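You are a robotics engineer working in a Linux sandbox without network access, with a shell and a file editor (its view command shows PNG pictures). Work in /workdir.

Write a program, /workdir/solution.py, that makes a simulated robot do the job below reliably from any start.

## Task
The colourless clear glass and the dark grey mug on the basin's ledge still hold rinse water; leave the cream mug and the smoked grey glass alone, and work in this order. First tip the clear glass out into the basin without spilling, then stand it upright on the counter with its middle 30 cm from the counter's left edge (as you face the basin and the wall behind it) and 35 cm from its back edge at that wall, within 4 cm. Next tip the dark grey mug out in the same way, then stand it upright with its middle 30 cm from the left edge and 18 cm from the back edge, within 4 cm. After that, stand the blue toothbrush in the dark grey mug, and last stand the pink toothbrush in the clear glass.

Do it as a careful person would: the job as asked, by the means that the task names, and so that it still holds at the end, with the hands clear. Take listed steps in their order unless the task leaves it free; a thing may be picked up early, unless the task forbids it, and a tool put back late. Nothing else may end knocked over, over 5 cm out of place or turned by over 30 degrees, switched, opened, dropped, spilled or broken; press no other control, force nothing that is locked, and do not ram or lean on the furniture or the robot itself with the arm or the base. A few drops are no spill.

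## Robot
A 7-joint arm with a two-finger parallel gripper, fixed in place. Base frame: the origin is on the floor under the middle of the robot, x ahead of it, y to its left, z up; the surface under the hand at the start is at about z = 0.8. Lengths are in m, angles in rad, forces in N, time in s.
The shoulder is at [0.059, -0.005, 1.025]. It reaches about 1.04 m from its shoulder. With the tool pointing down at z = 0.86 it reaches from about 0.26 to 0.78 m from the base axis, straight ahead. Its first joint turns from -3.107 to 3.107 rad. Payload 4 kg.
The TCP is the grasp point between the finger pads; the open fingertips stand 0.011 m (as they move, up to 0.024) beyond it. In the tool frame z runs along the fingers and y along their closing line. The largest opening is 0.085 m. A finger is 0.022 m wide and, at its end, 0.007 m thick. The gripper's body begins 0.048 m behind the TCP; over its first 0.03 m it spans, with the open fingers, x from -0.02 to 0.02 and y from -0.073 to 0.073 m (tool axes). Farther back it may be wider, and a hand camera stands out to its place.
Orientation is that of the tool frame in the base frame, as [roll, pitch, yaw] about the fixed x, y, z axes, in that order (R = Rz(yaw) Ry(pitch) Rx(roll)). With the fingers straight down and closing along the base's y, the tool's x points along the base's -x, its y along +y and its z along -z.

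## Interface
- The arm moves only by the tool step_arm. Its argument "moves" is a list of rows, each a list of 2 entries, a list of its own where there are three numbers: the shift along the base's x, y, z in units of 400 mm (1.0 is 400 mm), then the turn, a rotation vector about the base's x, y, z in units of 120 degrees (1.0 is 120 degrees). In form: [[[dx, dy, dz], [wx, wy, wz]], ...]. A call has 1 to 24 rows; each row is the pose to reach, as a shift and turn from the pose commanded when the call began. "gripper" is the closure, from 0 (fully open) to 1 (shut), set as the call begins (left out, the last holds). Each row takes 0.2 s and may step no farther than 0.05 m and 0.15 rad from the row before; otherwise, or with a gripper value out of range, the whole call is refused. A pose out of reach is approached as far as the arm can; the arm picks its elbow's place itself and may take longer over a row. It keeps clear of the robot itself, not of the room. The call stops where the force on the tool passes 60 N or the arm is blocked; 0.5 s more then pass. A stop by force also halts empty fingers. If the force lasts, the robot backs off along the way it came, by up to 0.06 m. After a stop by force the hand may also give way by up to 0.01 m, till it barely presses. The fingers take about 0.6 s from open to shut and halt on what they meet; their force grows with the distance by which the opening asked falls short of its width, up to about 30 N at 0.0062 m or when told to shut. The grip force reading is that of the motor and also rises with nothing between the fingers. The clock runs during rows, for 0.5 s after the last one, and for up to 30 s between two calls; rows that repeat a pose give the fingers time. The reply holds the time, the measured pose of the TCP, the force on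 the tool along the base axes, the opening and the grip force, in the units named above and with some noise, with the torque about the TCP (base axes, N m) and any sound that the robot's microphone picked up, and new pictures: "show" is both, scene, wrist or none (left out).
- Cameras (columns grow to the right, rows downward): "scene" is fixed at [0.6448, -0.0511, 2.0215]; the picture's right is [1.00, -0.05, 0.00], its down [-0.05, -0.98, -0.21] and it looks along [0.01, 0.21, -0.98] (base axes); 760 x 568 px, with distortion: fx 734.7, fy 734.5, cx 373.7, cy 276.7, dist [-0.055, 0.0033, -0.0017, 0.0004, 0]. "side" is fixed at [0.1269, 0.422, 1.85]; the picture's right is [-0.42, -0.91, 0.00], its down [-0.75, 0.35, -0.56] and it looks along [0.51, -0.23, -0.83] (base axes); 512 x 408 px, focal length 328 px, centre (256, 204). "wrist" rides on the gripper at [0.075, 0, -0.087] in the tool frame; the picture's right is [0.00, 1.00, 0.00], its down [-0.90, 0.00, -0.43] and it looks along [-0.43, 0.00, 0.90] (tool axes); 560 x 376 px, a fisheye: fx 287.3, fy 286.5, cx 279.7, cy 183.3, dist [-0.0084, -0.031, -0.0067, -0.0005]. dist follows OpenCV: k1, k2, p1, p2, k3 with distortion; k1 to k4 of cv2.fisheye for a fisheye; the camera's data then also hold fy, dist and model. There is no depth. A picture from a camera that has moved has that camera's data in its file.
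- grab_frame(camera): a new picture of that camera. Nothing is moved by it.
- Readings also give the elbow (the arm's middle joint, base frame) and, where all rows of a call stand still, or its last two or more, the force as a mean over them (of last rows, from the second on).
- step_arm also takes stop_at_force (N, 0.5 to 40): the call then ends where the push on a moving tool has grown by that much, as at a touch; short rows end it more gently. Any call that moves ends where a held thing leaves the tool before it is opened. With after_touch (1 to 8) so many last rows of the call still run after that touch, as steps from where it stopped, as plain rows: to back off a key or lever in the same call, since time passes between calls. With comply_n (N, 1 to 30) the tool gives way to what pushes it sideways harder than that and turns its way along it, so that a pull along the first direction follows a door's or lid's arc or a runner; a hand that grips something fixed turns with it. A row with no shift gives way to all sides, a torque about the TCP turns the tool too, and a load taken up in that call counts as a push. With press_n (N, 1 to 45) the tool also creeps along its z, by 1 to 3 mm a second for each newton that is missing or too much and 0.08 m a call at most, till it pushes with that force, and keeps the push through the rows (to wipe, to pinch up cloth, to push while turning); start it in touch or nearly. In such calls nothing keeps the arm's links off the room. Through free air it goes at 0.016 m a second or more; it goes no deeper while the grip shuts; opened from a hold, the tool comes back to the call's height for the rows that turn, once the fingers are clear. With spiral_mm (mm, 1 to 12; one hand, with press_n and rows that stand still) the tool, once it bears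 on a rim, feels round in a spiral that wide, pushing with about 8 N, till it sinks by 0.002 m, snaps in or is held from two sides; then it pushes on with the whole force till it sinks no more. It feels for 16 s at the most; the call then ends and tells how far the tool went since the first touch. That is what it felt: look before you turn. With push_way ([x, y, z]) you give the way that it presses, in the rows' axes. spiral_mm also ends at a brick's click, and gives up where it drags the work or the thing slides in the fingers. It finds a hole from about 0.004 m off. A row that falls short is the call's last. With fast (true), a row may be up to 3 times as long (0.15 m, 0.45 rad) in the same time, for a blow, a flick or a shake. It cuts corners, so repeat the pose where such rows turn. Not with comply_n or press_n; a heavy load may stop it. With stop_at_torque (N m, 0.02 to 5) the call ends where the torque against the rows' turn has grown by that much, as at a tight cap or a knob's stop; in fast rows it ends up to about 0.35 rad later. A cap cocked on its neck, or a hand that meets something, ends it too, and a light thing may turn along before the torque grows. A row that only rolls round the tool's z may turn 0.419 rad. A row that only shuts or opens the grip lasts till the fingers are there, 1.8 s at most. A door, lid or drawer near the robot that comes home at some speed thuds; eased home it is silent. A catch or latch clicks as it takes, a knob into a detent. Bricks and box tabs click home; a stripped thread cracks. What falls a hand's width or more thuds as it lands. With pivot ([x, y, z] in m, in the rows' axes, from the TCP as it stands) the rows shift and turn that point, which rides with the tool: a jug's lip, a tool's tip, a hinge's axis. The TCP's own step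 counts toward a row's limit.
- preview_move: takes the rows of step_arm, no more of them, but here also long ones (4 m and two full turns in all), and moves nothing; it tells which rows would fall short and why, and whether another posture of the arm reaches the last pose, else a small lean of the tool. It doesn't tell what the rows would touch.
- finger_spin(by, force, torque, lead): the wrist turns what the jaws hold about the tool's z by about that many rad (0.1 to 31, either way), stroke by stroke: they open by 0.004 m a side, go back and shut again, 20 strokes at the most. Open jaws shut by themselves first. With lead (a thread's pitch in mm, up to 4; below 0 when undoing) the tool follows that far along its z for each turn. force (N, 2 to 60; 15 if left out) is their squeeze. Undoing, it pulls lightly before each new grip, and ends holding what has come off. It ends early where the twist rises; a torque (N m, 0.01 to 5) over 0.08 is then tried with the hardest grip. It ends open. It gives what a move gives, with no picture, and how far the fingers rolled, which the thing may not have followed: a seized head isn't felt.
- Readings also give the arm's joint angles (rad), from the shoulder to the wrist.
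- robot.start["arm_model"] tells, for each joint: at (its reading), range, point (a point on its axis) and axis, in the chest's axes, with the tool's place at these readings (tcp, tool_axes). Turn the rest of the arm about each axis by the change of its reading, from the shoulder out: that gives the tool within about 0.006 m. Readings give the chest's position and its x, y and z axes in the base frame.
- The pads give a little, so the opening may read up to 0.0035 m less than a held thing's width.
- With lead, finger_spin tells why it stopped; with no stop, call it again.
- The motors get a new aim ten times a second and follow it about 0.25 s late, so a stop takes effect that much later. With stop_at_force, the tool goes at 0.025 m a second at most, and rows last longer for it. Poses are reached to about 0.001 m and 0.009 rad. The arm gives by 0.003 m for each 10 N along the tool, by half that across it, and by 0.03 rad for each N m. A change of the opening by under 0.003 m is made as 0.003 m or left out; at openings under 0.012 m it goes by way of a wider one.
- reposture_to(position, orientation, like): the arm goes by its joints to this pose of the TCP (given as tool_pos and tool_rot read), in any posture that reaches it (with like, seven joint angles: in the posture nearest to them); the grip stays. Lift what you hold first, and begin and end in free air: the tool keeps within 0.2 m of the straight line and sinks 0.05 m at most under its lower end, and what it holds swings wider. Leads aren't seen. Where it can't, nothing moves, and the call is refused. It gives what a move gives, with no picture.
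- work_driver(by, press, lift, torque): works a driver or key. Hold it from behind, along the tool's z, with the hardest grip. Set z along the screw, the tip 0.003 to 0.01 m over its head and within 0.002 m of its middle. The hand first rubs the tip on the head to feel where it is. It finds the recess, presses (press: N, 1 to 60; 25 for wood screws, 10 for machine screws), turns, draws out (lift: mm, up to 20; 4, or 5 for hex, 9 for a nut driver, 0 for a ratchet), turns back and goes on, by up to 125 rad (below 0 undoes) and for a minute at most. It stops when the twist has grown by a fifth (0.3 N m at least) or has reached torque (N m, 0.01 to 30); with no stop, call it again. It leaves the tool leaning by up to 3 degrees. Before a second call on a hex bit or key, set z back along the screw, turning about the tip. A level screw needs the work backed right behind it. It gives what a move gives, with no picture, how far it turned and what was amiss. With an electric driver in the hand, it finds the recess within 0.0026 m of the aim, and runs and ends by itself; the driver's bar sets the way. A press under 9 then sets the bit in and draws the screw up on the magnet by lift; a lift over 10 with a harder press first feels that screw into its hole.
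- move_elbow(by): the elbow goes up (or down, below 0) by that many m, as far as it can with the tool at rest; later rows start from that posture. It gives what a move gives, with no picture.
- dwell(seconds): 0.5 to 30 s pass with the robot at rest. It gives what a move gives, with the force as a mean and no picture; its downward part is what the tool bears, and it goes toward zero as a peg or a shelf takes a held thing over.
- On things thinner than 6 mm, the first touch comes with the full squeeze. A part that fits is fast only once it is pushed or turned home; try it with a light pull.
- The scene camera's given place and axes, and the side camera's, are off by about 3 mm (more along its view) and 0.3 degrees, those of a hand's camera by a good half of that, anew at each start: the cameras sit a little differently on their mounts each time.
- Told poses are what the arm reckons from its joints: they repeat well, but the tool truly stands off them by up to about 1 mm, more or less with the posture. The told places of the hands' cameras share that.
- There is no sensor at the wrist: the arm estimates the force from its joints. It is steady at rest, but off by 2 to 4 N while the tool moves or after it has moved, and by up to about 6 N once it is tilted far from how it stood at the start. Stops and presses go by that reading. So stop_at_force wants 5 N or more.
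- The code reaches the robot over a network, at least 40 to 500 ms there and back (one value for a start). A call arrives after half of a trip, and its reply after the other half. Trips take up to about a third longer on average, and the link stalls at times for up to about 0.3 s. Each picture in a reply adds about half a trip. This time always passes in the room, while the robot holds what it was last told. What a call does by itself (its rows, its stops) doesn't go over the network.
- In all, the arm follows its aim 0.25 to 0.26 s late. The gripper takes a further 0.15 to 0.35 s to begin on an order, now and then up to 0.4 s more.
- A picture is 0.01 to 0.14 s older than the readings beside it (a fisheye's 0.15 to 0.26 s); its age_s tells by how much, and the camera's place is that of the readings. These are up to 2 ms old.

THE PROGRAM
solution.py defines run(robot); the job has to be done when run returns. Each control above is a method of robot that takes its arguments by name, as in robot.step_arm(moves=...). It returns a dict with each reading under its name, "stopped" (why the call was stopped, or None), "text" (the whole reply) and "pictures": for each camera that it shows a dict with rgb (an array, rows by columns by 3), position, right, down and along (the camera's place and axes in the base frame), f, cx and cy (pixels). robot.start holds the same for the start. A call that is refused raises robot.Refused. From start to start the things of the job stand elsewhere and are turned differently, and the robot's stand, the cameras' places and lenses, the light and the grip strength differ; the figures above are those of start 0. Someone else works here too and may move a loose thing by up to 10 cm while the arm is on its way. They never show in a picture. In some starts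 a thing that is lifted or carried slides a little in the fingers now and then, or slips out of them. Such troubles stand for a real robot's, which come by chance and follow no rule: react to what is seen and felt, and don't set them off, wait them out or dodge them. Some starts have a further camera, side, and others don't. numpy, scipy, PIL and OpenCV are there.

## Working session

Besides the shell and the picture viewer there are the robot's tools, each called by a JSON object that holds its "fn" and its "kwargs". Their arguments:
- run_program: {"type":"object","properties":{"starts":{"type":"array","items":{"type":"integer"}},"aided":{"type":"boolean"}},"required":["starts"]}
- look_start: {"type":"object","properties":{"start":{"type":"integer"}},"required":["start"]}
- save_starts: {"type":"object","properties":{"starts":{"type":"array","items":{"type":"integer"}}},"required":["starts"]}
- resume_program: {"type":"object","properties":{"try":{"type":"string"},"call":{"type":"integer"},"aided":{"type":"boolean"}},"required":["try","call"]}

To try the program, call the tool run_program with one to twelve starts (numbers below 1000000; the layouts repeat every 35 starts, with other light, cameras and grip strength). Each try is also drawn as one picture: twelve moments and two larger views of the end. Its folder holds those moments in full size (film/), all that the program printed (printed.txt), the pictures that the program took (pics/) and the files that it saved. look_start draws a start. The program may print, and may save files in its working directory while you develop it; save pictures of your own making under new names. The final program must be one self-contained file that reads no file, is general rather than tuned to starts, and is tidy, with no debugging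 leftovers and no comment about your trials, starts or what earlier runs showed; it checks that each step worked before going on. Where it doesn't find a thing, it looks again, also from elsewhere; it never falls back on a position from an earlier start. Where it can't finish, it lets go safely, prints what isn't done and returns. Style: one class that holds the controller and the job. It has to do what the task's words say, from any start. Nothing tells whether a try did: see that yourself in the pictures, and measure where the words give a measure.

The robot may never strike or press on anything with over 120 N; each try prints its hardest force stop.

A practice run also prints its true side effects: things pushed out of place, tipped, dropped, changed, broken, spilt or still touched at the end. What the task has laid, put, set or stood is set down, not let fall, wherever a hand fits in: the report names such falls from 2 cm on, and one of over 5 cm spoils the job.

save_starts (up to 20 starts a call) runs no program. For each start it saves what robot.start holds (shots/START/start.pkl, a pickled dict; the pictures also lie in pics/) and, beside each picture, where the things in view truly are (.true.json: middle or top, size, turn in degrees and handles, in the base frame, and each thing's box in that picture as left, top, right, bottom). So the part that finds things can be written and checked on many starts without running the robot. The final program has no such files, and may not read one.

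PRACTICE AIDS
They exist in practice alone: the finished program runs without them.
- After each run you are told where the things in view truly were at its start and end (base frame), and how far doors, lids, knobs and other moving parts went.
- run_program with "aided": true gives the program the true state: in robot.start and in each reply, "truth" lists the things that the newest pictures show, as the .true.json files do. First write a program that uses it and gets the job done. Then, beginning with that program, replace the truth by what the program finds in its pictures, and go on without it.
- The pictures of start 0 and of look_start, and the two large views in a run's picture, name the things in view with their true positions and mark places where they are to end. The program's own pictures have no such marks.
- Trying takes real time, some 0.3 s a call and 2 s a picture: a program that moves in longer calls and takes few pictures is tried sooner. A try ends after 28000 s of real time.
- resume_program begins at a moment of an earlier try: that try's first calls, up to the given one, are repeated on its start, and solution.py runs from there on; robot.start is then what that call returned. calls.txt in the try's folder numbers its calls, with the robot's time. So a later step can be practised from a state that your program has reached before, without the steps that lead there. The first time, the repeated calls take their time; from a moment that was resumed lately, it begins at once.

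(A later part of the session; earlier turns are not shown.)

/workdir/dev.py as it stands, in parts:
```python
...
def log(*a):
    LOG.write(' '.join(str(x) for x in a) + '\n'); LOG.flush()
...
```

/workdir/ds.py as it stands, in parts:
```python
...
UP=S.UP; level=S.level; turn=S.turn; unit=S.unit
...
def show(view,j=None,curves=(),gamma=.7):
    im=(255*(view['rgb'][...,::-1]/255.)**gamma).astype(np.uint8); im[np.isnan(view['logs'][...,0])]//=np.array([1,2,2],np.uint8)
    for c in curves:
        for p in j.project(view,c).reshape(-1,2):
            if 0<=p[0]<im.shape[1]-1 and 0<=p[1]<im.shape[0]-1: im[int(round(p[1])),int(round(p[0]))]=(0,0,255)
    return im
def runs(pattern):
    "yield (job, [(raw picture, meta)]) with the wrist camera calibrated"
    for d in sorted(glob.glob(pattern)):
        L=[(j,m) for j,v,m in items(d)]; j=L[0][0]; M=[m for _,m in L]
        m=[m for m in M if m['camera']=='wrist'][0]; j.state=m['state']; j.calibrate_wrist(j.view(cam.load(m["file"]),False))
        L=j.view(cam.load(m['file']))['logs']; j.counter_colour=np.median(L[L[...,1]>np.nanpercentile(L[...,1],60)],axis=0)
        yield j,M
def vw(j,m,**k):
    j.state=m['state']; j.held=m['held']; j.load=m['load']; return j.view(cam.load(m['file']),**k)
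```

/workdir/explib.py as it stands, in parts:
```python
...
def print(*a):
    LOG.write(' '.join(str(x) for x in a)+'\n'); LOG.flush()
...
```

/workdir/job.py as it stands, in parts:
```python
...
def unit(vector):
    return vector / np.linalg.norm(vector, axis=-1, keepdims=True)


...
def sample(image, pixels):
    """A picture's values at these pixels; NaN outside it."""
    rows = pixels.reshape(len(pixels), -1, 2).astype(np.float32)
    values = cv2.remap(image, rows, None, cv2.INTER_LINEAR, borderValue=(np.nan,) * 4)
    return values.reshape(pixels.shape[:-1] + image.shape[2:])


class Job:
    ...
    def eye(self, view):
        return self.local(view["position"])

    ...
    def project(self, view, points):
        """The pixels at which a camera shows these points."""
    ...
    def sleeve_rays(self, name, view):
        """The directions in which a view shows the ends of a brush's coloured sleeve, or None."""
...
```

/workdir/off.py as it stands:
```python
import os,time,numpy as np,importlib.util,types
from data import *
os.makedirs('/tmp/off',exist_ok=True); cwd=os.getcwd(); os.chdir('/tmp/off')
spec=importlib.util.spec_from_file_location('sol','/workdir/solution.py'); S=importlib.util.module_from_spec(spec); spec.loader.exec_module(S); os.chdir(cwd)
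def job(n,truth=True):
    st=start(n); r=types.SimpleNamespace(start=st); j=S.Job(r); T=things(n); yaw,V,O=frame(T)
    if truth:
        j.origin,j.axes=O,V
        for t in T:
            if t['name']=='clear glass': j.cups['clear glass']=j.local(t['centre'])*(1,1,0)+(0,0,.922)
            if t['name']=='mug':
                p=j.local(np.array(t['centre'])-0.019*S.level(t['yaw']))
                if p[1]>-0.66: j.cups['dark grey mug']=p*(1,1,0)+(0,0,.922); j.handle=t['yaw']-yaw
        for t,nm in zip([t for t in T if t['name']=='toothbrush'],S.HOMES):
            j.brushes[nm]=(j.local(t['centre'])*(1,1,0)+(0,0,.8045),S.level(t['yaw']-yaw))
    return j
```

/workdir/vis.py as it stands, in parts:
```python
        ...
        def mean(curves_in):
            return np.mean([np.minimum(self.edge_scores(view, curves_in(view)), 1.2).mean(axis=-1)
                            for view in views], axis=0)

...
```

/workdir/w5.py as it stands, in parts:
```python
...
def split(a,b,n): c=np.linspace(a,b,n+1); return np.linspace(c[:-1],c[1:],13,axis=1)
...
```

```bash
cd /workdir && cat ds.py | head -50; grep -h "BRUSH" runs/013*/log.txt | cut -c1-130; ls runs/013_start13/pics | head -50 | tr '\n' ' '
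```

```text
# dataset of pictures with truth: items(glob) yields (job, view, meta)
from off import *
import cv2, cam, glob, pickle, re
np.set_printoptions(precision=4,suppress=True,linewidth=220)
UP=S.UP; level=S.level; turn=S.turn; unit=S.unit
def metas(d):
    out=[]
    with open(d+'/meta.pkl','rb') as f:
        while True:
            try: out.append(pickle.load(f))
            except EOFError: return out
def items(pattern, want=lambda m:True):
    for d in sorted(glob.glob(pattern)):
        n=int(d.split('start')[1]); j=job(n%35); O,V=j.origin,j.axes; j.cups={}; j.brushes={}
        files=[f for f in sorted(glob.glob(d+'/pics/*.png')) if not f.split('/')[-1].startswith('000')]
        M=metas(d); assert len(M)==len(files),(d,len(M),len(files))
        for i,(m,f) in enumerate(zip(M,files)):
            m['i']=i; m['file']=f; m['start']=n; m['tag']='%s:%s'%(d[5:],f.split('/')[-1][:3]); m['who']='/'.join(m['who'])
            if not want(m): continue
            p=cam.load(f); assert np.allclose(p['position'],m['pos'],atol=2e-4)
            j.origin,j.axes=O,V; j.state=m['state']; j.held=m['held']; j.load=m['load']; j.cups={}; j.brushes={}
            m['cup']={}; m['brush']=[]
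            for t in m['truth']:
                c=np.array(t.get('centre',[0,0,0]))
                if t['name'] in('clear glass','smoked glass'): m['cup'][t['name']]=j.local([c[0],c[1],t['foot_top_z'][0]])
                if t['name']=='mug':
                    dark=t['size'][0]<0.129; c=c-0.019*level(t['yaw']); q=j.local([c[0],c[1],t['foot_top_z'][0]])
                    m['cup'][S.MUG if dark else 'cream']=q
                    if dark: m['handle']=(t['yaw']-np.degrees(np.arctan2(V[1,0],V[0,0]))+180)%360-180
                if t['name']=='toothbrush': m['brush'].append((j.local(c),j.local(t['handles'][0]),t['yaw']-np.degrees(np.arctan2(V[1,0],V[0,0])),t['tilt']))
            yield j,j.view(p),m
def show(view,j=None,curves=(),gamma=.7):
    im=(255*(view['rgb'][...,::-1]/255.)**gamma).astype(np.uint8); im[np.isnan(view['logs'][...,0])]//=np.array([1,2,2],np.uint8)
    for c in curves:
        for p in j.project(view,c).reshape(-1,2):
            if 0<=p[0]<im.shape[1]-1 and 0<=p[1]<im.shape[0]-1: im[int(round(p[1])),int(round(p[0]))]=(0,0,255)
    return im
def runs(pattern):
    "yield (job, [(raw picture, meta)]) with the wrist camera calibrated"
    for d in sorted(glob.glob(pattern)):
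        L=[(j,m) for j,v,m in items(d)]; j=L[0][0]; M=[m for _,m in L]
        m=[m for m in M if m['camera']=='wrist'][0]; j.state=m['state']; j.calibrate_wrist(j.view(cam.load(m["file"]),False))
        L=j.view(cam.load(m['file']))['logs']; j.counter_colour=np.median(L[L[...,1]>np.nanpercentile(L[...,1],60)],axis=0)
        yield j,M
def vw(j,m,**k):
    j.state=m['state']; j.held=m['held']; j.load=m['load']; return j.view(cam.load(m['file']),**k)
   BRUSH blue 2 [-0.5   -0.246  0.804] [0.02 1.   0.  ] err [-1. -0. -4.] dir [ 0.02  0.01 -0.1 ] tilt 0 [1.06, 0.35]
   BRUSH pink 2 [-0.628 -0.232  0.804] [0.86 0.51 0.  ] err [ 0. -0. -4.] dir [-0.    0.01 -0.1 ] tilt 0 [0.93, 0.32]
   BRUSH blue 2 [-0.5   -0.246  0.804] [0.02 1.   0.  ] err [-1.  0. -4.] dir [ 0.02  0.01 -0.1 ] tilt 0 [1.06, 0.37]
   BRUSH blue 2 [-0.154 -0.29   0.881] [0.62 0.28 0.73] err [-1.  2. -1.] dir [ 0.07  0.1  -0.09] tilt 57 [0.09, 1.09]
   BRUSH pink 2 [-0.628 -0.231  0.804] [0.87 0.5  0.  ] err [-0.  0. -4.] dir [ 0.    0.01 -0.1 ] tilt 0 [0.99, 0.38]
   BRUSH pink 2 [-0.43  -0.267  0.804] [0.96 0.27 0.  ] err [-1. -0. -4.] dir [ 0.    0.   -0.11] tilt 0 [0.65, 0.26]
   BRUSH pink 2 [-0.429 -0.267  0.804] [0.96 0.27 0.  ] err [ 1.  1. -4.] dir [ 0.    0.01 -0.11] tilt 0 [1.0, 0.32]
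   BRUSH pink 2 [-0.474 -0.188  0.804] [0.96 0.27 0.  ] err [-1. -0. -4.] dir [ 0.01 -0.01 -0.1 ] tilt 0 [1.01, 0.44]
   BRUSH pink 2 [-0.344 -0.287  0.887] [0.5  0.25 0.83] err [ 1.  1. -2.] dir [ 0.06  0.02 -0.04] tilt 54 [0.1, 1.14]
   BRUSH blue 2 [-0.154 -0.29   0.881] [0.66 0.29 0.69] err [-0.  2. -1.] dir [ 0.11  0.1  -0.12] tilt 57 [0.08, 1.15]
   BRUSH pink 2 [-0.343 -0.286  0.885] [0.51 0.26 0.82] err [ 2.  1. -4.] dir [ 0.07  0.03 -0.05] tilt 54 [0.18, 1.15]
   BRUSH blue 2 [-0.571 -0.406  0.804] [-0.97 -0.24  0.  ] err [-0.  1. -4.] dir [-0.  -0.  -0.1] tilt 0 [0.41, 0.93]
   BRUSH pink 2 NONE []
   BRUSH pink 2 [-0.627 -0.218  0.804] [0.73 0.68 0.  ] err [ 1.  0. -4.] dir [-0.    0.01 -0.1 ] tilt 0 [0.95, 0.23]
   BRUSH blue 2 [-0.571 -0.406  0.804] [-0.97 -0.24  0.  ] err [-0.  1. -4.] dir [-0.  -0.  -0.1] tilt 0 [0.39, 0.72]
   BRUSH blue 2 [-0.149 -0.303  0.884] [ 0.6  -0.04  0.8 ] err [1. 0. 2.] dir [ 0.04  0.02 -0.03] tilt 50 [0.1, 1.1]
   BRUSH pink 2 [-0.627 -0.218  0.804] [0.73 0.68 0.  ] err [ 1.  1. -4.] dir [-0.    0.01 -0.1 ] tilt 0 [1.0, 0.25]
   BRUSH pink 2 NONE [0.92, 0.15]
   BRUSH pink 2 [-0.691 -0.159  0.804] [0.77 0.64 0.  ] err [ 1.  0. -4.] dir [ 0.    0.01 -0.11] tilt 0 [0.99, 0.45]
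   BRUSH pink 2 [-0.321 -0.302  0.888] [ 0.57 -0.09  0.81] err [ 1.  1. -1.] dir [ 0.08  0.02 -0.05] tilt 54 [0.1, 1.18]
   BRUSH blue 2 [-0.147 -0.303  0.882] [ 0.69 -0.06  0.72] err [3. 0. 0.] dir [ 0.13 -0.01 -0.11] tilt 50 [0.06, 1.18]
   BRUSH pink 2 [-0.321 -0.302  0.887] [ 0.57 -0.09  0.81] err [ 2.  1. -2.] dir [ 0.08  0.01 -0.05] tilt 54 [0.18, 1.15]
   BRUSH blue 2 [-0.498 -0.401  0.804] [1.   0.07 0.  ] err [-1.  1. -4.] dir [ 0.    0.01 -0.1 ] tilt 0 [0.91, 0.31]
   BRUSH pink 2 [-0.592 -0.311  0.804] [-0.81 -0.58  0.  ] err [-1. -0. -4.] dir [-0.  -0.  -0.1] tilt 0 [0.32, 0.97]
   BRUSH blue 2 [-0.499 -0.402  0.804] [1.   0.07 0.  ] err [-2. -0. -4.] dir [ 0.    0.01 -0.1 ] tilt 0 [1.03, 0.28]
   BRUSH blue 2 NONE []
   BRUSH blue 2 [-0.15  -0.293  0.882] [0.77 0.18 0.61] err [1. 5. 0.] dir [ 0.22  0.04 -0.21] tilt 50 [0.03, 1.13]
   BRUSH pink 2 NONE [0.31, 0.13]
   BRUSH pink 2 [-0.591 -0.308  0.804] [-0.81 -0.59  0.  ] err [ 0.  3. -4.] dir [-0.   -0.01 -0.1 ] tilt 0 [0.36, 0.89]
   BRUSH pink 2 NONE [0.64, 0.31]
   BRUSH pink 2 [-0.435 -0.21   0.804] [0.92 0.39 0.  ] err [-1.  5. -4.] dir [-0.01  0.04 -0.11] tilt 11 [0.99, 0.31]
   BRUSH pink 2 [-0.33  -0.291  0.886] [0.55 0.21 0.81] err [-2.  2. -3.] dir [ 0.08  0.03 -0.05] tilt 54 [0.1, 1.14]
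   BRUSH blue 2 [-0.152 -0.294  0.88 ] [0.65 0.2  0.73] err [-1.  3. -2.] dir [ 0.11  0.06 -0.09] tilt 50 [0.08, 1.17]
   BRUSH pink 2 [-0.329 -0.291  0.886] [0.55 0.21 0.81] err [-1.  3. -3.] dir [ 0.07  0.03 -0.05] tilt 54 [0.21, 1.17]
   BRUSH blue 2 NONE [0.46, 0.58]
   BRUSH blue 2 [-0.509 -0.494  0.804] [-0.53 -0.85  0.  ] err [-0.  2. -4.] dir [ 0.   -0.01 -0.11] tilt 0 [0.41, 0.96]
   BRUSH pink 2 [-0.594 -0.225  0.804] [-0.9  -0.44  0.  ] err [ 0. -0. -4.] dir [-0.01  0.   -0.1 ] tilt 0 [0.37, 0.95]
   BRUSH blue 2 [-0.51  -0.495  0.804] [-0.52 -0.85  0.  ] err [-1.  1. -4.] dir [ 0.01 -0.01 -0.11] tilt 0 [0.32, 0.84]
   BRUSH blue 2 [-0.152 -0.28   0.88 ] [0.66 0.24 0.71] err [ 0.  1. -2.] dir [ 0.12  0.06 -0.11] tilt 50 [0.1, 1.19]
   BRUSH pink 2 [-0.595 -0.224  0.804] [-0.9  -0.44  0.  ] err [-0.  0. -4.] dir [-0.01  0.   -0.1 ] tilt 0 [0.42, 0.75]
   BRUSH pink 2 [-0.342 -0.294  0.886] [0.52 0.27 0.81] err [ 1.  2. -3.] dir [ 0.08  0.03 -0.05] tilt 54 [0.19, 1.08]
   BRUSH blue 2 [-0.153 -0.281  0.881] [0.65 0.23 0.73] err [-1.  1. -1.] dir [ 0.11  0.05 -0.09] tilt 50 [0.08, 1.19]
   BRUSH pink 2 [-0.342 -0.294  0.886] [0.52 0.27 0.81] err [ 1.  2. -3.] dir [ 0.08  0.04 -0.06] tilt 54 [0.19, 1.13]
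000_scene.json 000_scene.png 000_side.json 000_side.png 000_wrist.json 000_wrist.png 003_scene.json 003_scene.png 009_wrist.json 009_wrist.png 012_wrist.json 012_wrist.png 015_wrist.json 015_wrist.png 019_wrist.json 019_wrist.png 023_wrist.json 023_wrist.png 026_wrist.json 026_wrist.png 030_wrist.json 030_wrist.png 034_wrist.json 034_wrist.png 037_wrist.json 037_wrist.png 041_wrist.json 041_wrist.png 047_wrist.json 047_wrist.png 050_wrist.json 050_wrist.png 077_wrist.json 077_wrist.png 081_wrist.json 081_wrist.png 086_wrist.json 086_wrist.png 089_wrist.json 089_wrist.png 097_wrist.json 097_wrist.png 100_wrist.json 100_wrist.png 128_wrist.json 128_wrist.png 131_wrist.json 131_wrist.png 136_wrist.json 136_wrist.png 
```

```bash
cd /workdir && cat > w31.py <<'E'
from ds import *
ims=[]
for pat,ns in (('runs/013_start13',(155,158)),('runs/013_start16',None),('runs/013_start10',None)):
    L=open(pat+'/log.txt').read().split('\n')
    bad=[i for i,l in enumerate(L) if 'BRUSH' in l and 'NONE' in l]
    want=[]
    for i in bad:
        pics=[int(l.split()[0]) for l in L[:i] if ' pic ' in l][-2:]; want.append((pics,L[i]))
    for j,M in runs(pat):
        for pics,l in want:
            print(pat,pics,l)
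            row=[show(vw(j,[m for m in M if m['n']==n][0])) for n in pics]
            ims.append(np.hstack(row))
im=np.vstack([np.hstack(ims[i:i+2]) if i+1<len(ims) else np.hstack([ims[i],ims[i]*0]) for i in range(0,len(ims),2)])
cv2.imwrite('v/a.png',cv2.resize(im,None,fx=.8,fy=.8,interpolation=cv2.INTER_AREA))
E
python3 w31.py
```

```text
runs/013_start13 [141, 144]    BRUSH blue 2 NONE []
runs/013_start13 [155, 158]    BRUSH pink 2 NONE [0.31, 0.13]
runs/013_start13 [223, 226]    BRUSH pink 2 NONE [0.64, 0.31]
runs/013_start16 [13, 16]    BRUSH blue 2 NONE [0.46, 0.58]
runs/013_start10 [19, 22]    BRUSH pink 2 NONE []
runs/013_start10 [198, 201]    BRUSH pink 2 NONE [0.92, 0.15]
```

View /workdir/v/a.png

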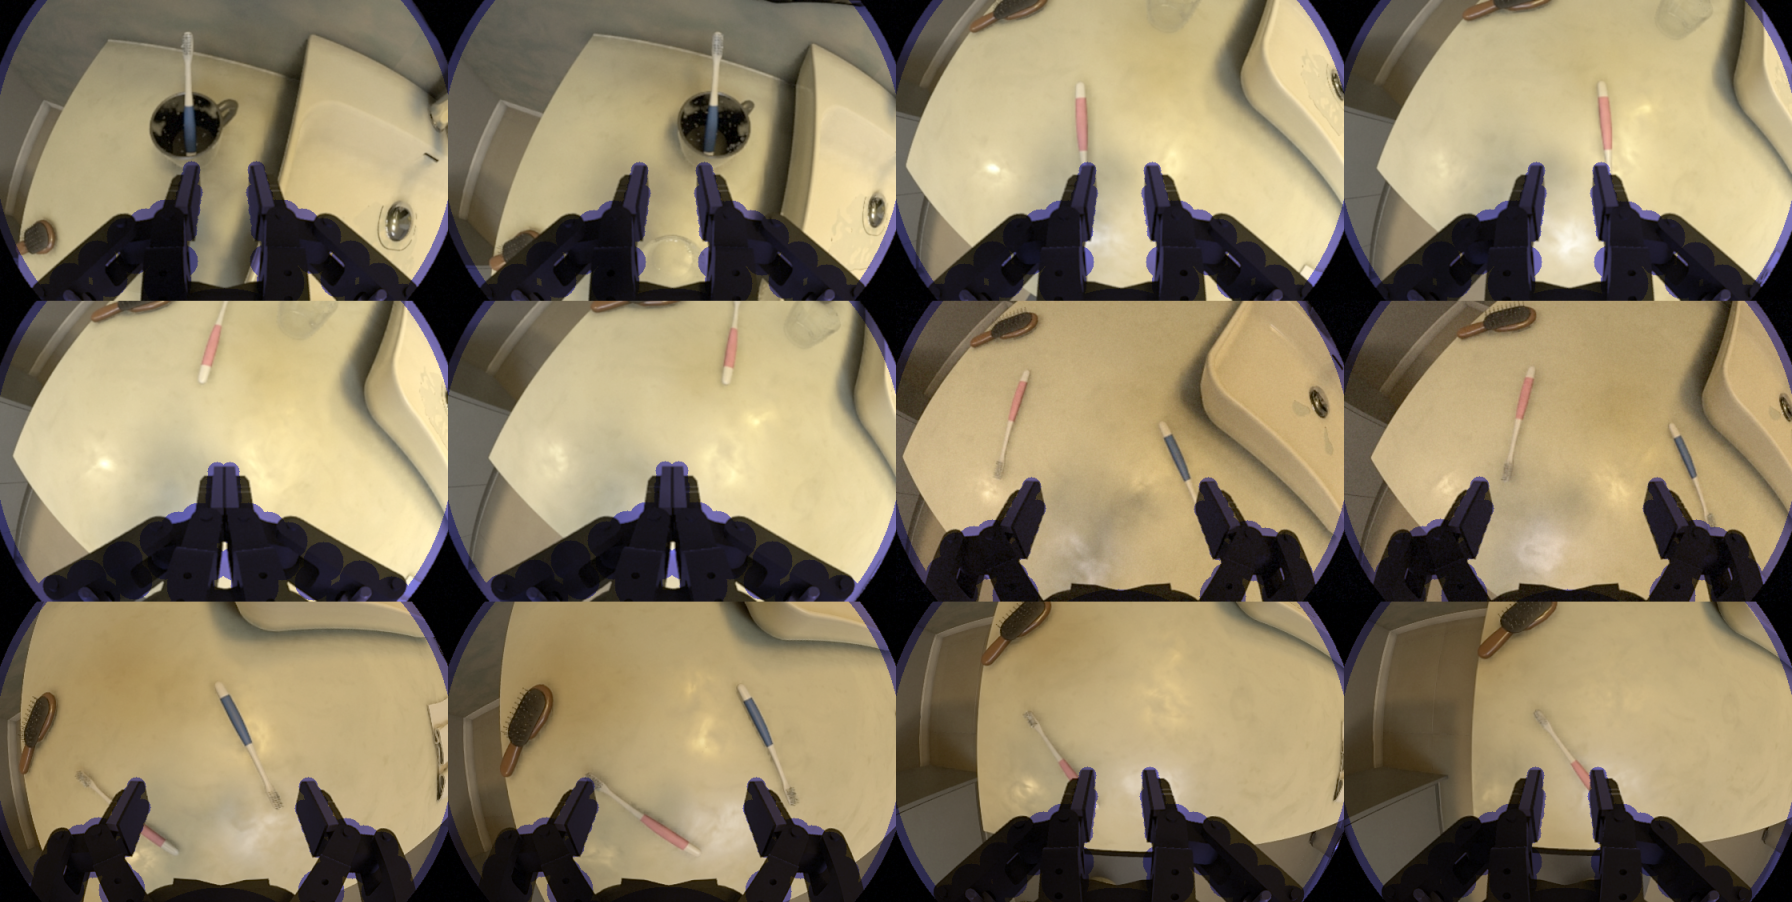

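```bash
cd /workdir && cat > w32.py <<'E'
from ds import *
for j,M in runs('runs/01[23]_*'):
    for m in M:
        if m['camera']!='wrist' or 'find_brush' not in m['who']: continue
        v=None
        for c,h,yaw,tilt in m['brush']:
            if tilt<30: continue
            name=S.BLUE if c[0]>-0.25 else S.PINK
            v=v or vw(j,m)
            d=unit(c-h); d=unit(d*(1,1,0))*np.cos(np.radians(tilt))+UP*np.sin(np.radians(tilt))
            pts=c+np.linspace(-.066,-.004,6)[:,None]*d
            px=j.project(v,pts)
            if not(100<px[:,0].mean()<460 and 60<px[:,1].mean()<200): continue
            L=S.sample(v['logs'],px[None])[0]-j.counter_colour
            r=j.sleeve_rays(name,v)
            print(m['tag'][:15],m['n'],name[:4],'g',L[:,1].round(1),'r-g',(L[:,0]-L[:,1]).round(2),'b-g',(L[:,2]-L[:,1]).round(2), None if r is None else round(np.linalg.norm(r[0]-r[1])*np.linalg.norm(c-j.eye(v)),3)) if name==S.BLUE else None
E
python3 w32.py | cut -c1-200
```

```text
012_start0:327 285 blue g [-1.7 -1.5 -1.2 -1.  -0.9 -0.8] r-g [-0.24 -0.27 -0.27 -0.29 -0.3  -0.24] b-g [0.42 0.54 0.62 0.64 0.64 0.54] 0.044
012_start0:330 288 blue g [-1.5 -1.4 -1.2 -1.1 -0.9 -0.8] r-g [-0.22 -0.23 -0.21 -0.26 -0.27 -0.21] b-g [0.44 0.48 0.53 0.51 0.51 0.46] 0.055
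012_start0:334 292 blue g [-0.6 -1.4 -1.1 -0.9 -0.7 -0.7] r-g [-0.09 -0.25 -0.26 -0.29 -0.31 -0.26] b-g [0.29 0.53 0.58 0.63 0.64 0.59] 0.061
012_start0:337 295 blue g [-1.2 -1.4 -1.1 -0.9 -0.8 -0.7] r-g [-0.14 -0.25 -0.29 -0.32 -0.34 -0.27] b-g [0.34 0.57 0.63 0.66 0.68 0.62] 0.051
012_start0:443 396 blue g [-1.6 -1.4 -1.2 -1.  -0.8 -0.7] r-g [-0.22 -0.29 -0.28 -0.3  -0.31 -0.24] b-g [0.44 0.52 0.62 0.63 0.61 0.56] 0.048
012_start0:446 399 blue g [-1.6 -1.4 -1.3 -1.1 -1.  -0.9] r-g [-0.22 -0.24 -0.24 -0.26 -0.29 -0.19] b-g [0.42 0.45 0.48 0.53 0.53 0.45] 0.05
012_start13:284 243 blue g [-1.1 -1.  -1.4 -2.4 -2.5 -2.4] r-g [ 0.   -0.02 -0.02 -0.04 -0.06 -0.05] b-g [-0.02  0.01  0.01  0.2   0.27  0.19] 0.043
012_start13:287 246 blue g [-1.4 -1.4 -1.3 -1.1 -0.9 -0.8] r-g [-0.18 -0.13 -0.07 -0.03 -0.01 -0.01] b-g [0.36 0.3  0.21 0.13 0.07 0.05] 0.059
012_start13:383 337 blue g [-0.9 -1.  -1.2 -1.4 -2.5 -2.6] r-g [ 0.01 -0.   -0.02 -0.03 -0.08 -0.05] b-g [-0.08 -0.03  0.02  0.06  0.26  0.31] 0.056
012_start13:386 340 blue g [-1.5 -1.7 -2.  -1.8 -1.4 -1.1] r-g [-0.08 -0.06 -0.05 -0.05 -0.03 -0.02] b-g [0.22 0.22 0.2  0.13 0.05 0.03] 0.061
013_start0:169 139 blue g [-1.5 -1.4 -1.2 -1.  -0.9 -0.9] r-g [-0.24 -0.27 -0.27 -0.32 -0.33 -0.23] b-g [0.46 0.6  0.6  0.63 0.62 0.53] 0.047
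013_start0:172 142 blue g [-1.6 -1.4 -1.2 -1.1 -1.1 -1. ] r-g [-0.22 -0.27 -0.26 -0.28 -0.3  -0.2 ] b-g [0.48 0.51 0.53 0.52 0.52 0.42] 0.048
013_start0:278 239 blue g [-1.5 -1.3 -1.1 -0.9 -0.9 -0.8] r-g [-0.22 -0.26 -0.27 -0.32 -0.33 -0.23] b-g [0.46 0.58 0.62 0.63 0.64 0.54] 0.05
013_start0:281 242 blue g [-1.5 -1.4 -1.3 -1.1 -1.  -1. ] r-g [-0.22 -0.27 -0.26 -0.28 -0.31 -0.18] b-g [0.47 0.52 0.53 0.52 0.52 0.38] 0.059
013_start10:212 176 blue g [-1.8 -1.6 -1.5 -1.3 -1.2 -1.2] r-g [-0.22 -0.23 -0.23 -0.25 -0.27 -0.23] b-g [0.41 0.45 0.52 0.53 0.51 0.49] 0.039
013_start10:215 179 blue g [-1.7 -1.5 -1.2 -1.  -0.9 -0.8] r-g [-0.22 -0.24 -0.28 -0.3  -0.32 -0.28] b-g [0.39 0.53 0.61 0.64 0.65 0.62] 0.046
013_start10:287 246 blue g [-1.6 -1.5 -1.3 -1.2 -1.  -1. ] r-g [-0.21 -0.25 -0.24 -0.25 -0.28 -0.25] b-g [0.36 0.49 0.54 0.54 0.56 0.53] 0.045
013_start10:290 249 blue g [-1.7 -1.5 -1.3 -1.  -0.9 -0.8] r-g [-0.21 -0.25 -0.28 -0.29 -0.32 -0.29] b-g [0.39 0.51 0.59 0.63 0.65 0.62] 0.046
013_start13:172 141 blue g [-1.6 -1.4 -1.1 -1.  -0.9 -0.8] r-g [-0.29 -0.29 -0.29 -0.31 -0.31 -0.23] b-g [0.48 0.56 0.59 0.59 0.59 0.47] 0.05
013_start13:175 144 blue g [-1.3 -1.3 -1.1 -0.9 -0.8 -0.8] r-g [-0.3  -0.27 -0.27 -0.29 -0.3  -0.22] b-g [0.47 0.53 0.54 0.54 0.54 0.42] 0.058
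013_start13:179 148 blue g [-0.4 -1.3 -1.1 -0.9 -0.8 -0.9] r-g [-0.09 -0.29 -0.29 -0.31 -0.31 -0.28] b-g [0.26 0.54 0.59 0.62 0.63 0.58] 0.06
013_start13:183 151 blue g [-1.2 -1.3 -1.  -0.8 -0.8 -0.9] r-g [-0.17 -0.29 -0.29 -0.32 -0.33 -0.25] b-g [0.37 0.57 0.6  0.63 0.64 0.54] 0.063
013_start13:316 275 blue g [-1.5 -1.4 -1.2 -1.  -0.9 -0.7] r-g [-0.3  -0.29 -0.28 -0.3  -0.32 -0.24] b-g [0.49 0.54 0.58 0.58 0.59 0.47] 0.055
013_start13:319 278 blue g [-1.4 -1.3 -1.1 -1.  -0.9 -0.9] r-g [-0.28 -0.28 -0.27 -0.29 -0.3  -0.21] b-g [0.49 0.52 0.54 0.54 0.55 0.43] 0.059
013_start16:182 148 blue g [-1.6 -1.4 -1.2 -1.  -0.8 -0.8] r-g [-0.24 -0.25 -0.27 -0.3  -0.29 -0.23] b-g [0.45 0.57 0.59 0.6  0.62 0.56] 0.045
013_start16:185 151 blue g [-1.5 -1.5 -1.3 -1.1 -1.  -1. ] r-g [-0.27 -0.24 -0.28 -0.29 -0.28 -0.21] b-g [0.46 0.52 0.5  0.49 0.52 0.47] 0.055
013_start16:237 198 blue g [-1.6 -1.4 -1.1 -0.9 -0.8 -0.7] r-g [-0.25 -0.26 -0.27 -0.29 -0.28 -0.26] b-g [0.49 0.58 0.59 0.62 0.63 0.54] 0.049
013_start16:240 201 blue g [-1.5 -1.4 -1.3 -1.1 -1.  -1. ] r-g [-0.22 -0.26 -0.23 -0.26 -0.27 -0.18] b-g [0.51 0.46 0.52 0.53 0.55 0.43] 0.059
```

```bash
cd /workdir && grep -n -B12 -A14 -m1 "TROUBLE" runs/013_start10/log.txt | cut -c1-210; grep -n "lift_cup" runs/013*/log.txt runs/008_start10/log.txt runs/009*/log.txt | cut -c1-200
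```

```text
76-83 settle_cup/take_cup/swing t144 [-0.174 -0.504  1.077] F [ 2  0 -1] w85.1 q [-0.3  0.8  0.1  1.2 -1.  -0.1  0.9] ez1.32 
77-84 settle_cup/take_cup/swing t146 [-0.193 -0.522  1.046] F [1 0 0] w85.1 q [-0.3  0.8 -0.   1.2 -1.6 -0.2  1.5] ez1.32 
78-85 settle_cup/take_cup/glide t147 [-0.167 -0.536  0.999] F [ 0 -1 -2] w85.1 q [-0.3  0.9  0.   1.1 -1.5 -0.2  1.4] ez1.28 
79-87 settle_cup/take_cup pic wrist
80-   CUP mug take_cup 1 [-0.07  -0.593  0.922] err 2 | fits 1.15@2 0.49@10 0.44@123 
81-88 settle_cup/take_cup/glide t150 [-0.129 -0.559  0.966] F [ 0 -1 -1] w85.1 q [-0.3  1.1 -0.1  0.9 -1.7 -0.2  1.6] ez1.23 
82-90 settle_cup/take_cup pic wrist
83-   CUP mug take_cup 1 [-0.07  -0.593  0.922] err 2 | fits 1.07@2 0.43@9 0.37@109 
84-91 settle_cup/take_cup/glide t156 [-0.073 -0.591  0.945] F [ 0 -2 -1] w85.1 q [-0.4  1.3 -0.5  0.4 -2.  -0.4  2.3] ez1.12 
85-92 settle_cup/take_cup/grip t158 [-0.073 -0.592  0.945] F [ 0 -2  0] w80.2 q [-0.4  1.3 -0.5  0.4 -2.  -0.4  2.3] ez1.12 
86-93 lift_cup/carry/glide t159 [-0.081 -0.588  0.945] F [ 1 -2 -3] w80.2 q [-0.4  1.3 -0.4  0.5 -1.9 -0.4  2.2] ez1.14 
87-94 carry/glide/arrived t161 [-0.081 -0.587  0.945] F [ 0 -2 -3] w80.2 q [-0.4  1.3 -0.4  0.5 -1.9 -0.4  2.2] ez1.14 
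88:   TROUBLE ^^^^^^^
89-  File "solution.py", line 904, in settle_cup
90-    self.lift_cup()
91-    ~~~~~~~~~~~~~^^
92-  File "solution.py", line 857, in lift_cup
93-    self.carry((position + (-0.008, 0, 0.01) + 0.005 * away, rotation), stride=0.004)
94-    ~~~~~~~~~~^^^^^^^^^^^^^^^^^^^^^^^^^^^^^^^^^^^^^^^^^^^^^^^^^^^^^^^^^^^^^^^^^^^^^^^
95-  File "solution.py", line 848, in carry
96-    raise RuntimeError(f"the arm was stopped while it carried the {self.held}")
97-RuntimeError: the arm was stopped while it carried the dark grey mug
98-
99-95 let_go/stand_cup/swing t165 [-0.182 -0.298  0.995] F [ 0 -2 -5] w80.2 q [ 0.2  0.9  0.   1.1 -1.8 -0.9  1.3] ez1.27 
100-96 stand_cup/carry/glide t167 [-0.182 -0.298  0.843] F [-1 -2 -5] w80.2 q [ 0.2  1.2  0.1  1.1 -1.7 -0.8  1. ] ez1.19 
101-97 stand_cup/touch_down/glide t170 [-0.182 -0.298  0.823] F [ 0 -3 -1] w80.2 q [ 0.2  1.2  0.1  1.1 -1.6 -0.8  1. ] ez1.17 ['stopped in row 10: the force on the tool changed by as much as was asked; the com
102-98 let_go/stand_cup/grip t171 [-0.182 -0.298  0.823] F [-1 -3  0] w85.1 q [ 0.2  1.2  0.1  1.1 -1.6 -0.8  1. ] ez1.17 
runs/013_start0/log.txt:41:46 lift_cup/carry/glide t63 [-0.089 -0.451  0.971] F [-1  2 -3] w69.3 q [ 0.2  0.9  0.   1.3 -0.1 -0.3  0.1] ez1.28 
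runs/013_start0/log.txt:42:47 lift_cup/carry/glide t65 [-0.112 -0.434  0.98 ] F [-1  2 -4] w69.3 q [ 0.3  0.9  0.1  1.4 -0.2 -0.3  0.1] ez1.30 
runs/013_start0/log.txt:78:84 lift_cup/carry/glide t145 [-0.078 -0.588  0.954] F [-1  2 -3] w79.3 q [ 0.4  1.2  0.1  0.6  1.1  1.  -1.6] ez1.16 
runs/013_start0/log.txt:79:85 lift_cup/carry/glide t147 [-0.101 -0.572  0.963] F [-1  0 -4] w78.8 q [ 0.4  1.2  0.1  0.7  1.1  1.  -1.6] ez1.19 
runs/013_start10/log.txt:46:52 lift_cup/carry/glide t76 [-0.073 -0.46   0.971] F [ 0 -1 -4] w68.0 q [-0.3  1.1 -0.   0.9 -0.  -0.1  0. ] ez1.21 
runs/013_start10/log.txt:47:53 lift_cup/carry/glide t78 [-0.094 -0.445  0.98 ] F [ 1  0 -4] w68.0 q [-0.2  1.   0.   1.  -0.  -0.1  0. ] ez1.24 
runs/013_start10/log.txt:86:93 lift_cup/carry/glide t159 [-0.081 -0.588  0.945] F [ 1 -2 -3] w80.2 q [-0.4  1.3 -0.4  0.5 -1.9 -0.4  2.2] ez1.14 
runs/013_start10/log.txt:90:    self.lift_cup()
runs/013_start10/log.txt:92:  File "solution.py", line 857, in lift_cup
runs/013_start10/log.txt:125:121 lift_cup/carry/glide t214 [-0.18  -0.299  0.986] F [ 2 -2 -5] w80.2 q [ 0.1  1.  -0.1  1.1 -1.7 -0.9  1.3] ez1.26 
runs/013_start13/log.txt:40:45 lift_cup/carry/glide t67 [-0.049 -0.46   0.971] F [-1  0 -3] w68.9 q [ 0.2  1.   0.1  1.2 -0.2 -0.2  0. ] ez1.26 
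runs/013_start13/log.txt:41:46 lift_cup/carry/glide t69 [-0.07  -0.443  0.979] F [-1 -1 -3] w68.9 q [ 0.3  0.9  0.2  1.3 -0.2 -0.3  0. ] ez1.28 
runs/013_start13/log.txt:77:83 lift_cup/carry/glide t152 [-0.076 -0.589  0.955] F [-1 -1 -3] w79.3 q [ 0.3  1.2  0.1  0.7  1.1  0.9 -1.6] ez1.19 
runs/013_start13/log.txt:78:84 lift_cup/carry/glide t154 [-0.099 -0.573  0.962] F [ 0  0 -3] w79.3 q [ 0.3  1.1  0.1  0.8  1.2  0.9 -1.7] ez1.21 
runs/013_start16/log.txt:49:55 lift_cup/carry/glide t103 [-0.055 -0.46   0.972] F [ 1 -1 -1] w69.2 q [-1.3  1.1  0.1  0.9 -0.1 -0.  -0.1] ez1.21 
runs/013_start16/log.txt:50:56 lift_cup/carry/glide t105 [-0.077 -0.442  0.978] F [ 1 -3 -2] w69.2 q [-1.3  1.1  0.2  1.  -0.1 -0.1 -0.1] ez1.23 
runs/013_start16/log.txt:85:92 lift_cup/carry/glide t191 [-0.084 -0.59   0.955] F [ 3 -1 -1] w80.1 q [-1.4  1.2 -0.2  0.5 -1.8 -0.8  1.7] ez1.16 
runs/013_start16/log.txt:86:93 lift_cup/carry/glide t193 [-0.106 -0.574  0.963] F [ 1 -1 -2] w80.1 q [-1.3  1.2 -0.1  0.7 -1.8 -0.8  1.6] ez1.19 grep: runs/009*/log.txt: No such file or directory
```

```bash
cd /workdir && ls runs/009_start10 runs/008_start10; cat runs/009_start10/printed.txt | head -40 | cut -c1-200; sed -n 90,96p runs/013_start10/calls.txt | cut -c1-400; grep -n "take_cup\|empty_cup\|lift" runs/008_start10/log.txt | tail -12 | cut -c1-200
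```

```text
runs/008_start10:
calls.txt
film
film.png
log.txt
meta.pkl
pics
printed.txt
solution.py

runs/009_start10:
calls.txt
film
film.png
pics
printed.txt
solution.py
time_s: 90.1
tool_pos: [0.9794, -0.3732, 0.9448]
tool_rot: [3.134, -1.119, -0.522]
wrist_force: [1.5, -2.2, -1.2]
mean force: [1.79, -2.11, -1.19]
ft_torque: [-0.22, -0.22, 0.15]
grip_width: 0.0802
grasp_force: 25.3
joint angles: [-0.279, 1.319, 0.3, 0.417, 0.073, 0.328, -0.401]
elbow: [0.451, -0.1178, 1.1281]
joints allow a turn about the tool's z of: [2.967, -3.84]
chest position: [-0.0001, 0.0001, 1.0248]
chest axes: [[1.0, 0.0, 0.0], [0.0, 1.0, 0.0], [0.0, 0.0, 1.0]]
time_s: 92.4
tool_pos: [0.9547, -0.353, 0.949]
tool_rot: [3.126, -1.105, -0.513]
wrist_force: [2.2, -1.7, -5.7]
ft_torque: [-0.13, -0.32, -0.04]
grip_width: 0.0802
grasp_force: 24.7
joint angles: [-0.216, 1.192, 0.339, 0.698, 0.082, 0.201, -0.435]
elbow: [0.441, -0.09, 1.1791]
joints allow a turn about the tool's z of: [3.316, -4.189]
chest position: [0.0, 0.0001, 1.0248]
chest axes: [[1.0, 0.0, -0.0001], [0.0, 1.0, 0.0], [0.0001, 0.0, 1.0]]
time_s: 94.1
tool_pos: [0.9547, -0.3531, 0.9627]
tool_rot: [3.136, -1.117, -0.522]
wrist_force: [2.5, -1.7, -3.1]
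mean force: [2.06, -1.39, -3.78]
ft_torque: [-0.02, 0.05, -0.02]
grip_width: 0.0802
grasp_force: 24.6
joint angles: [-0.216, 1.175, 0.339, 0.705, 0.082, 0.197, -0.435]
elbow: [0.4391, -0.0891, 1.185]
chest position: [0.0, 0.0001, 1.0248]
chest axes: [[1.0, 0.0, -0.0001], [0.0, 1.0, 0.0], [0.0001, 0.0, 1.0]]
time_s: 95.3
tool_pos: [0.9547, -0.3531, 0.9624]
tool_rot: [3.135, -1.117, -0.522]
90 151.7 s grab_frame
91 155.9 s step_arm
92 157.7 s step_arm
93 159.2 s step_arm
94 160.8 s dwell
95 165.0 s reposture_to
96 167.4 s step_arm
26:23 take_cup/picture pic wrist
28:24 take_cup/glide t31 [-0.064 -0.466  0.961] F [ 0 -1 -1] w85.1 q [-0.3  1.1  0.   0.9  0.  -0.1 -0. ] ez1.20 
29:25 take_cup/grip t33 [-0.064 -0.466  0.961] F [ 0 -1 -1] w68.0 q [-0.3  1.1  0.   0.9  0.  -0.1 -0. ] ez1.20 
46:41 take_cup/grip t78 [-0.443 -0.29   0.968] F [ 2 -1 -2] w85.1 q [-0.2  0.5  0.   2.4  0.1 -1.  -0. ] ez1.39 
47:42 take_cup/swing t80 [-0.291 -0.416  0.972] F [0 0 0] w85.1 q [-0.1  0.7  0.2  1.8  0.1 -0.5 -0.2] ez1.35 
48:43 take_cup/swing t83 [-0.192 -0.524  1.045] F [-1 -3 -1] w85.1 q [-0.1  0.8  0.4  1.2 -0.   0.  -0.3] ez1.31 
49:44 take_cup/glide t84 [-0.165 -0.538  1.   ] F [ 0 -2 -2] w85.1 q [-0.1  0.9  0.4  1.2 -0.   0.  -0.3] ez1.27 
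50:45 take_cup/picture pic wrist
52:46 take_cup/glide t86 [-0.127 -0.561  0.965] F [ 2 -2 -2] w85.1 q [-0.2  1.1  0.4  0.9 -0.   0.1 -0.3] ez1.22 
53:47 take_cup/picture pic wrist
55:48 take_cup/glide t91 [-0.07  -0.592  0.945] F [-1 -1 -2] w85.1 q [-0.3  1.3  0.3  0.4  0.1  0.3 -0.4] ez1.13 
56:49 take_cup/grip t93 [-0.07  -0.592  0.945] F [ 0 -1 -2] w80.2 q [-0.3  1.3  0.3  0.4  0.1  0.3 -0.4] ez1.13 
```

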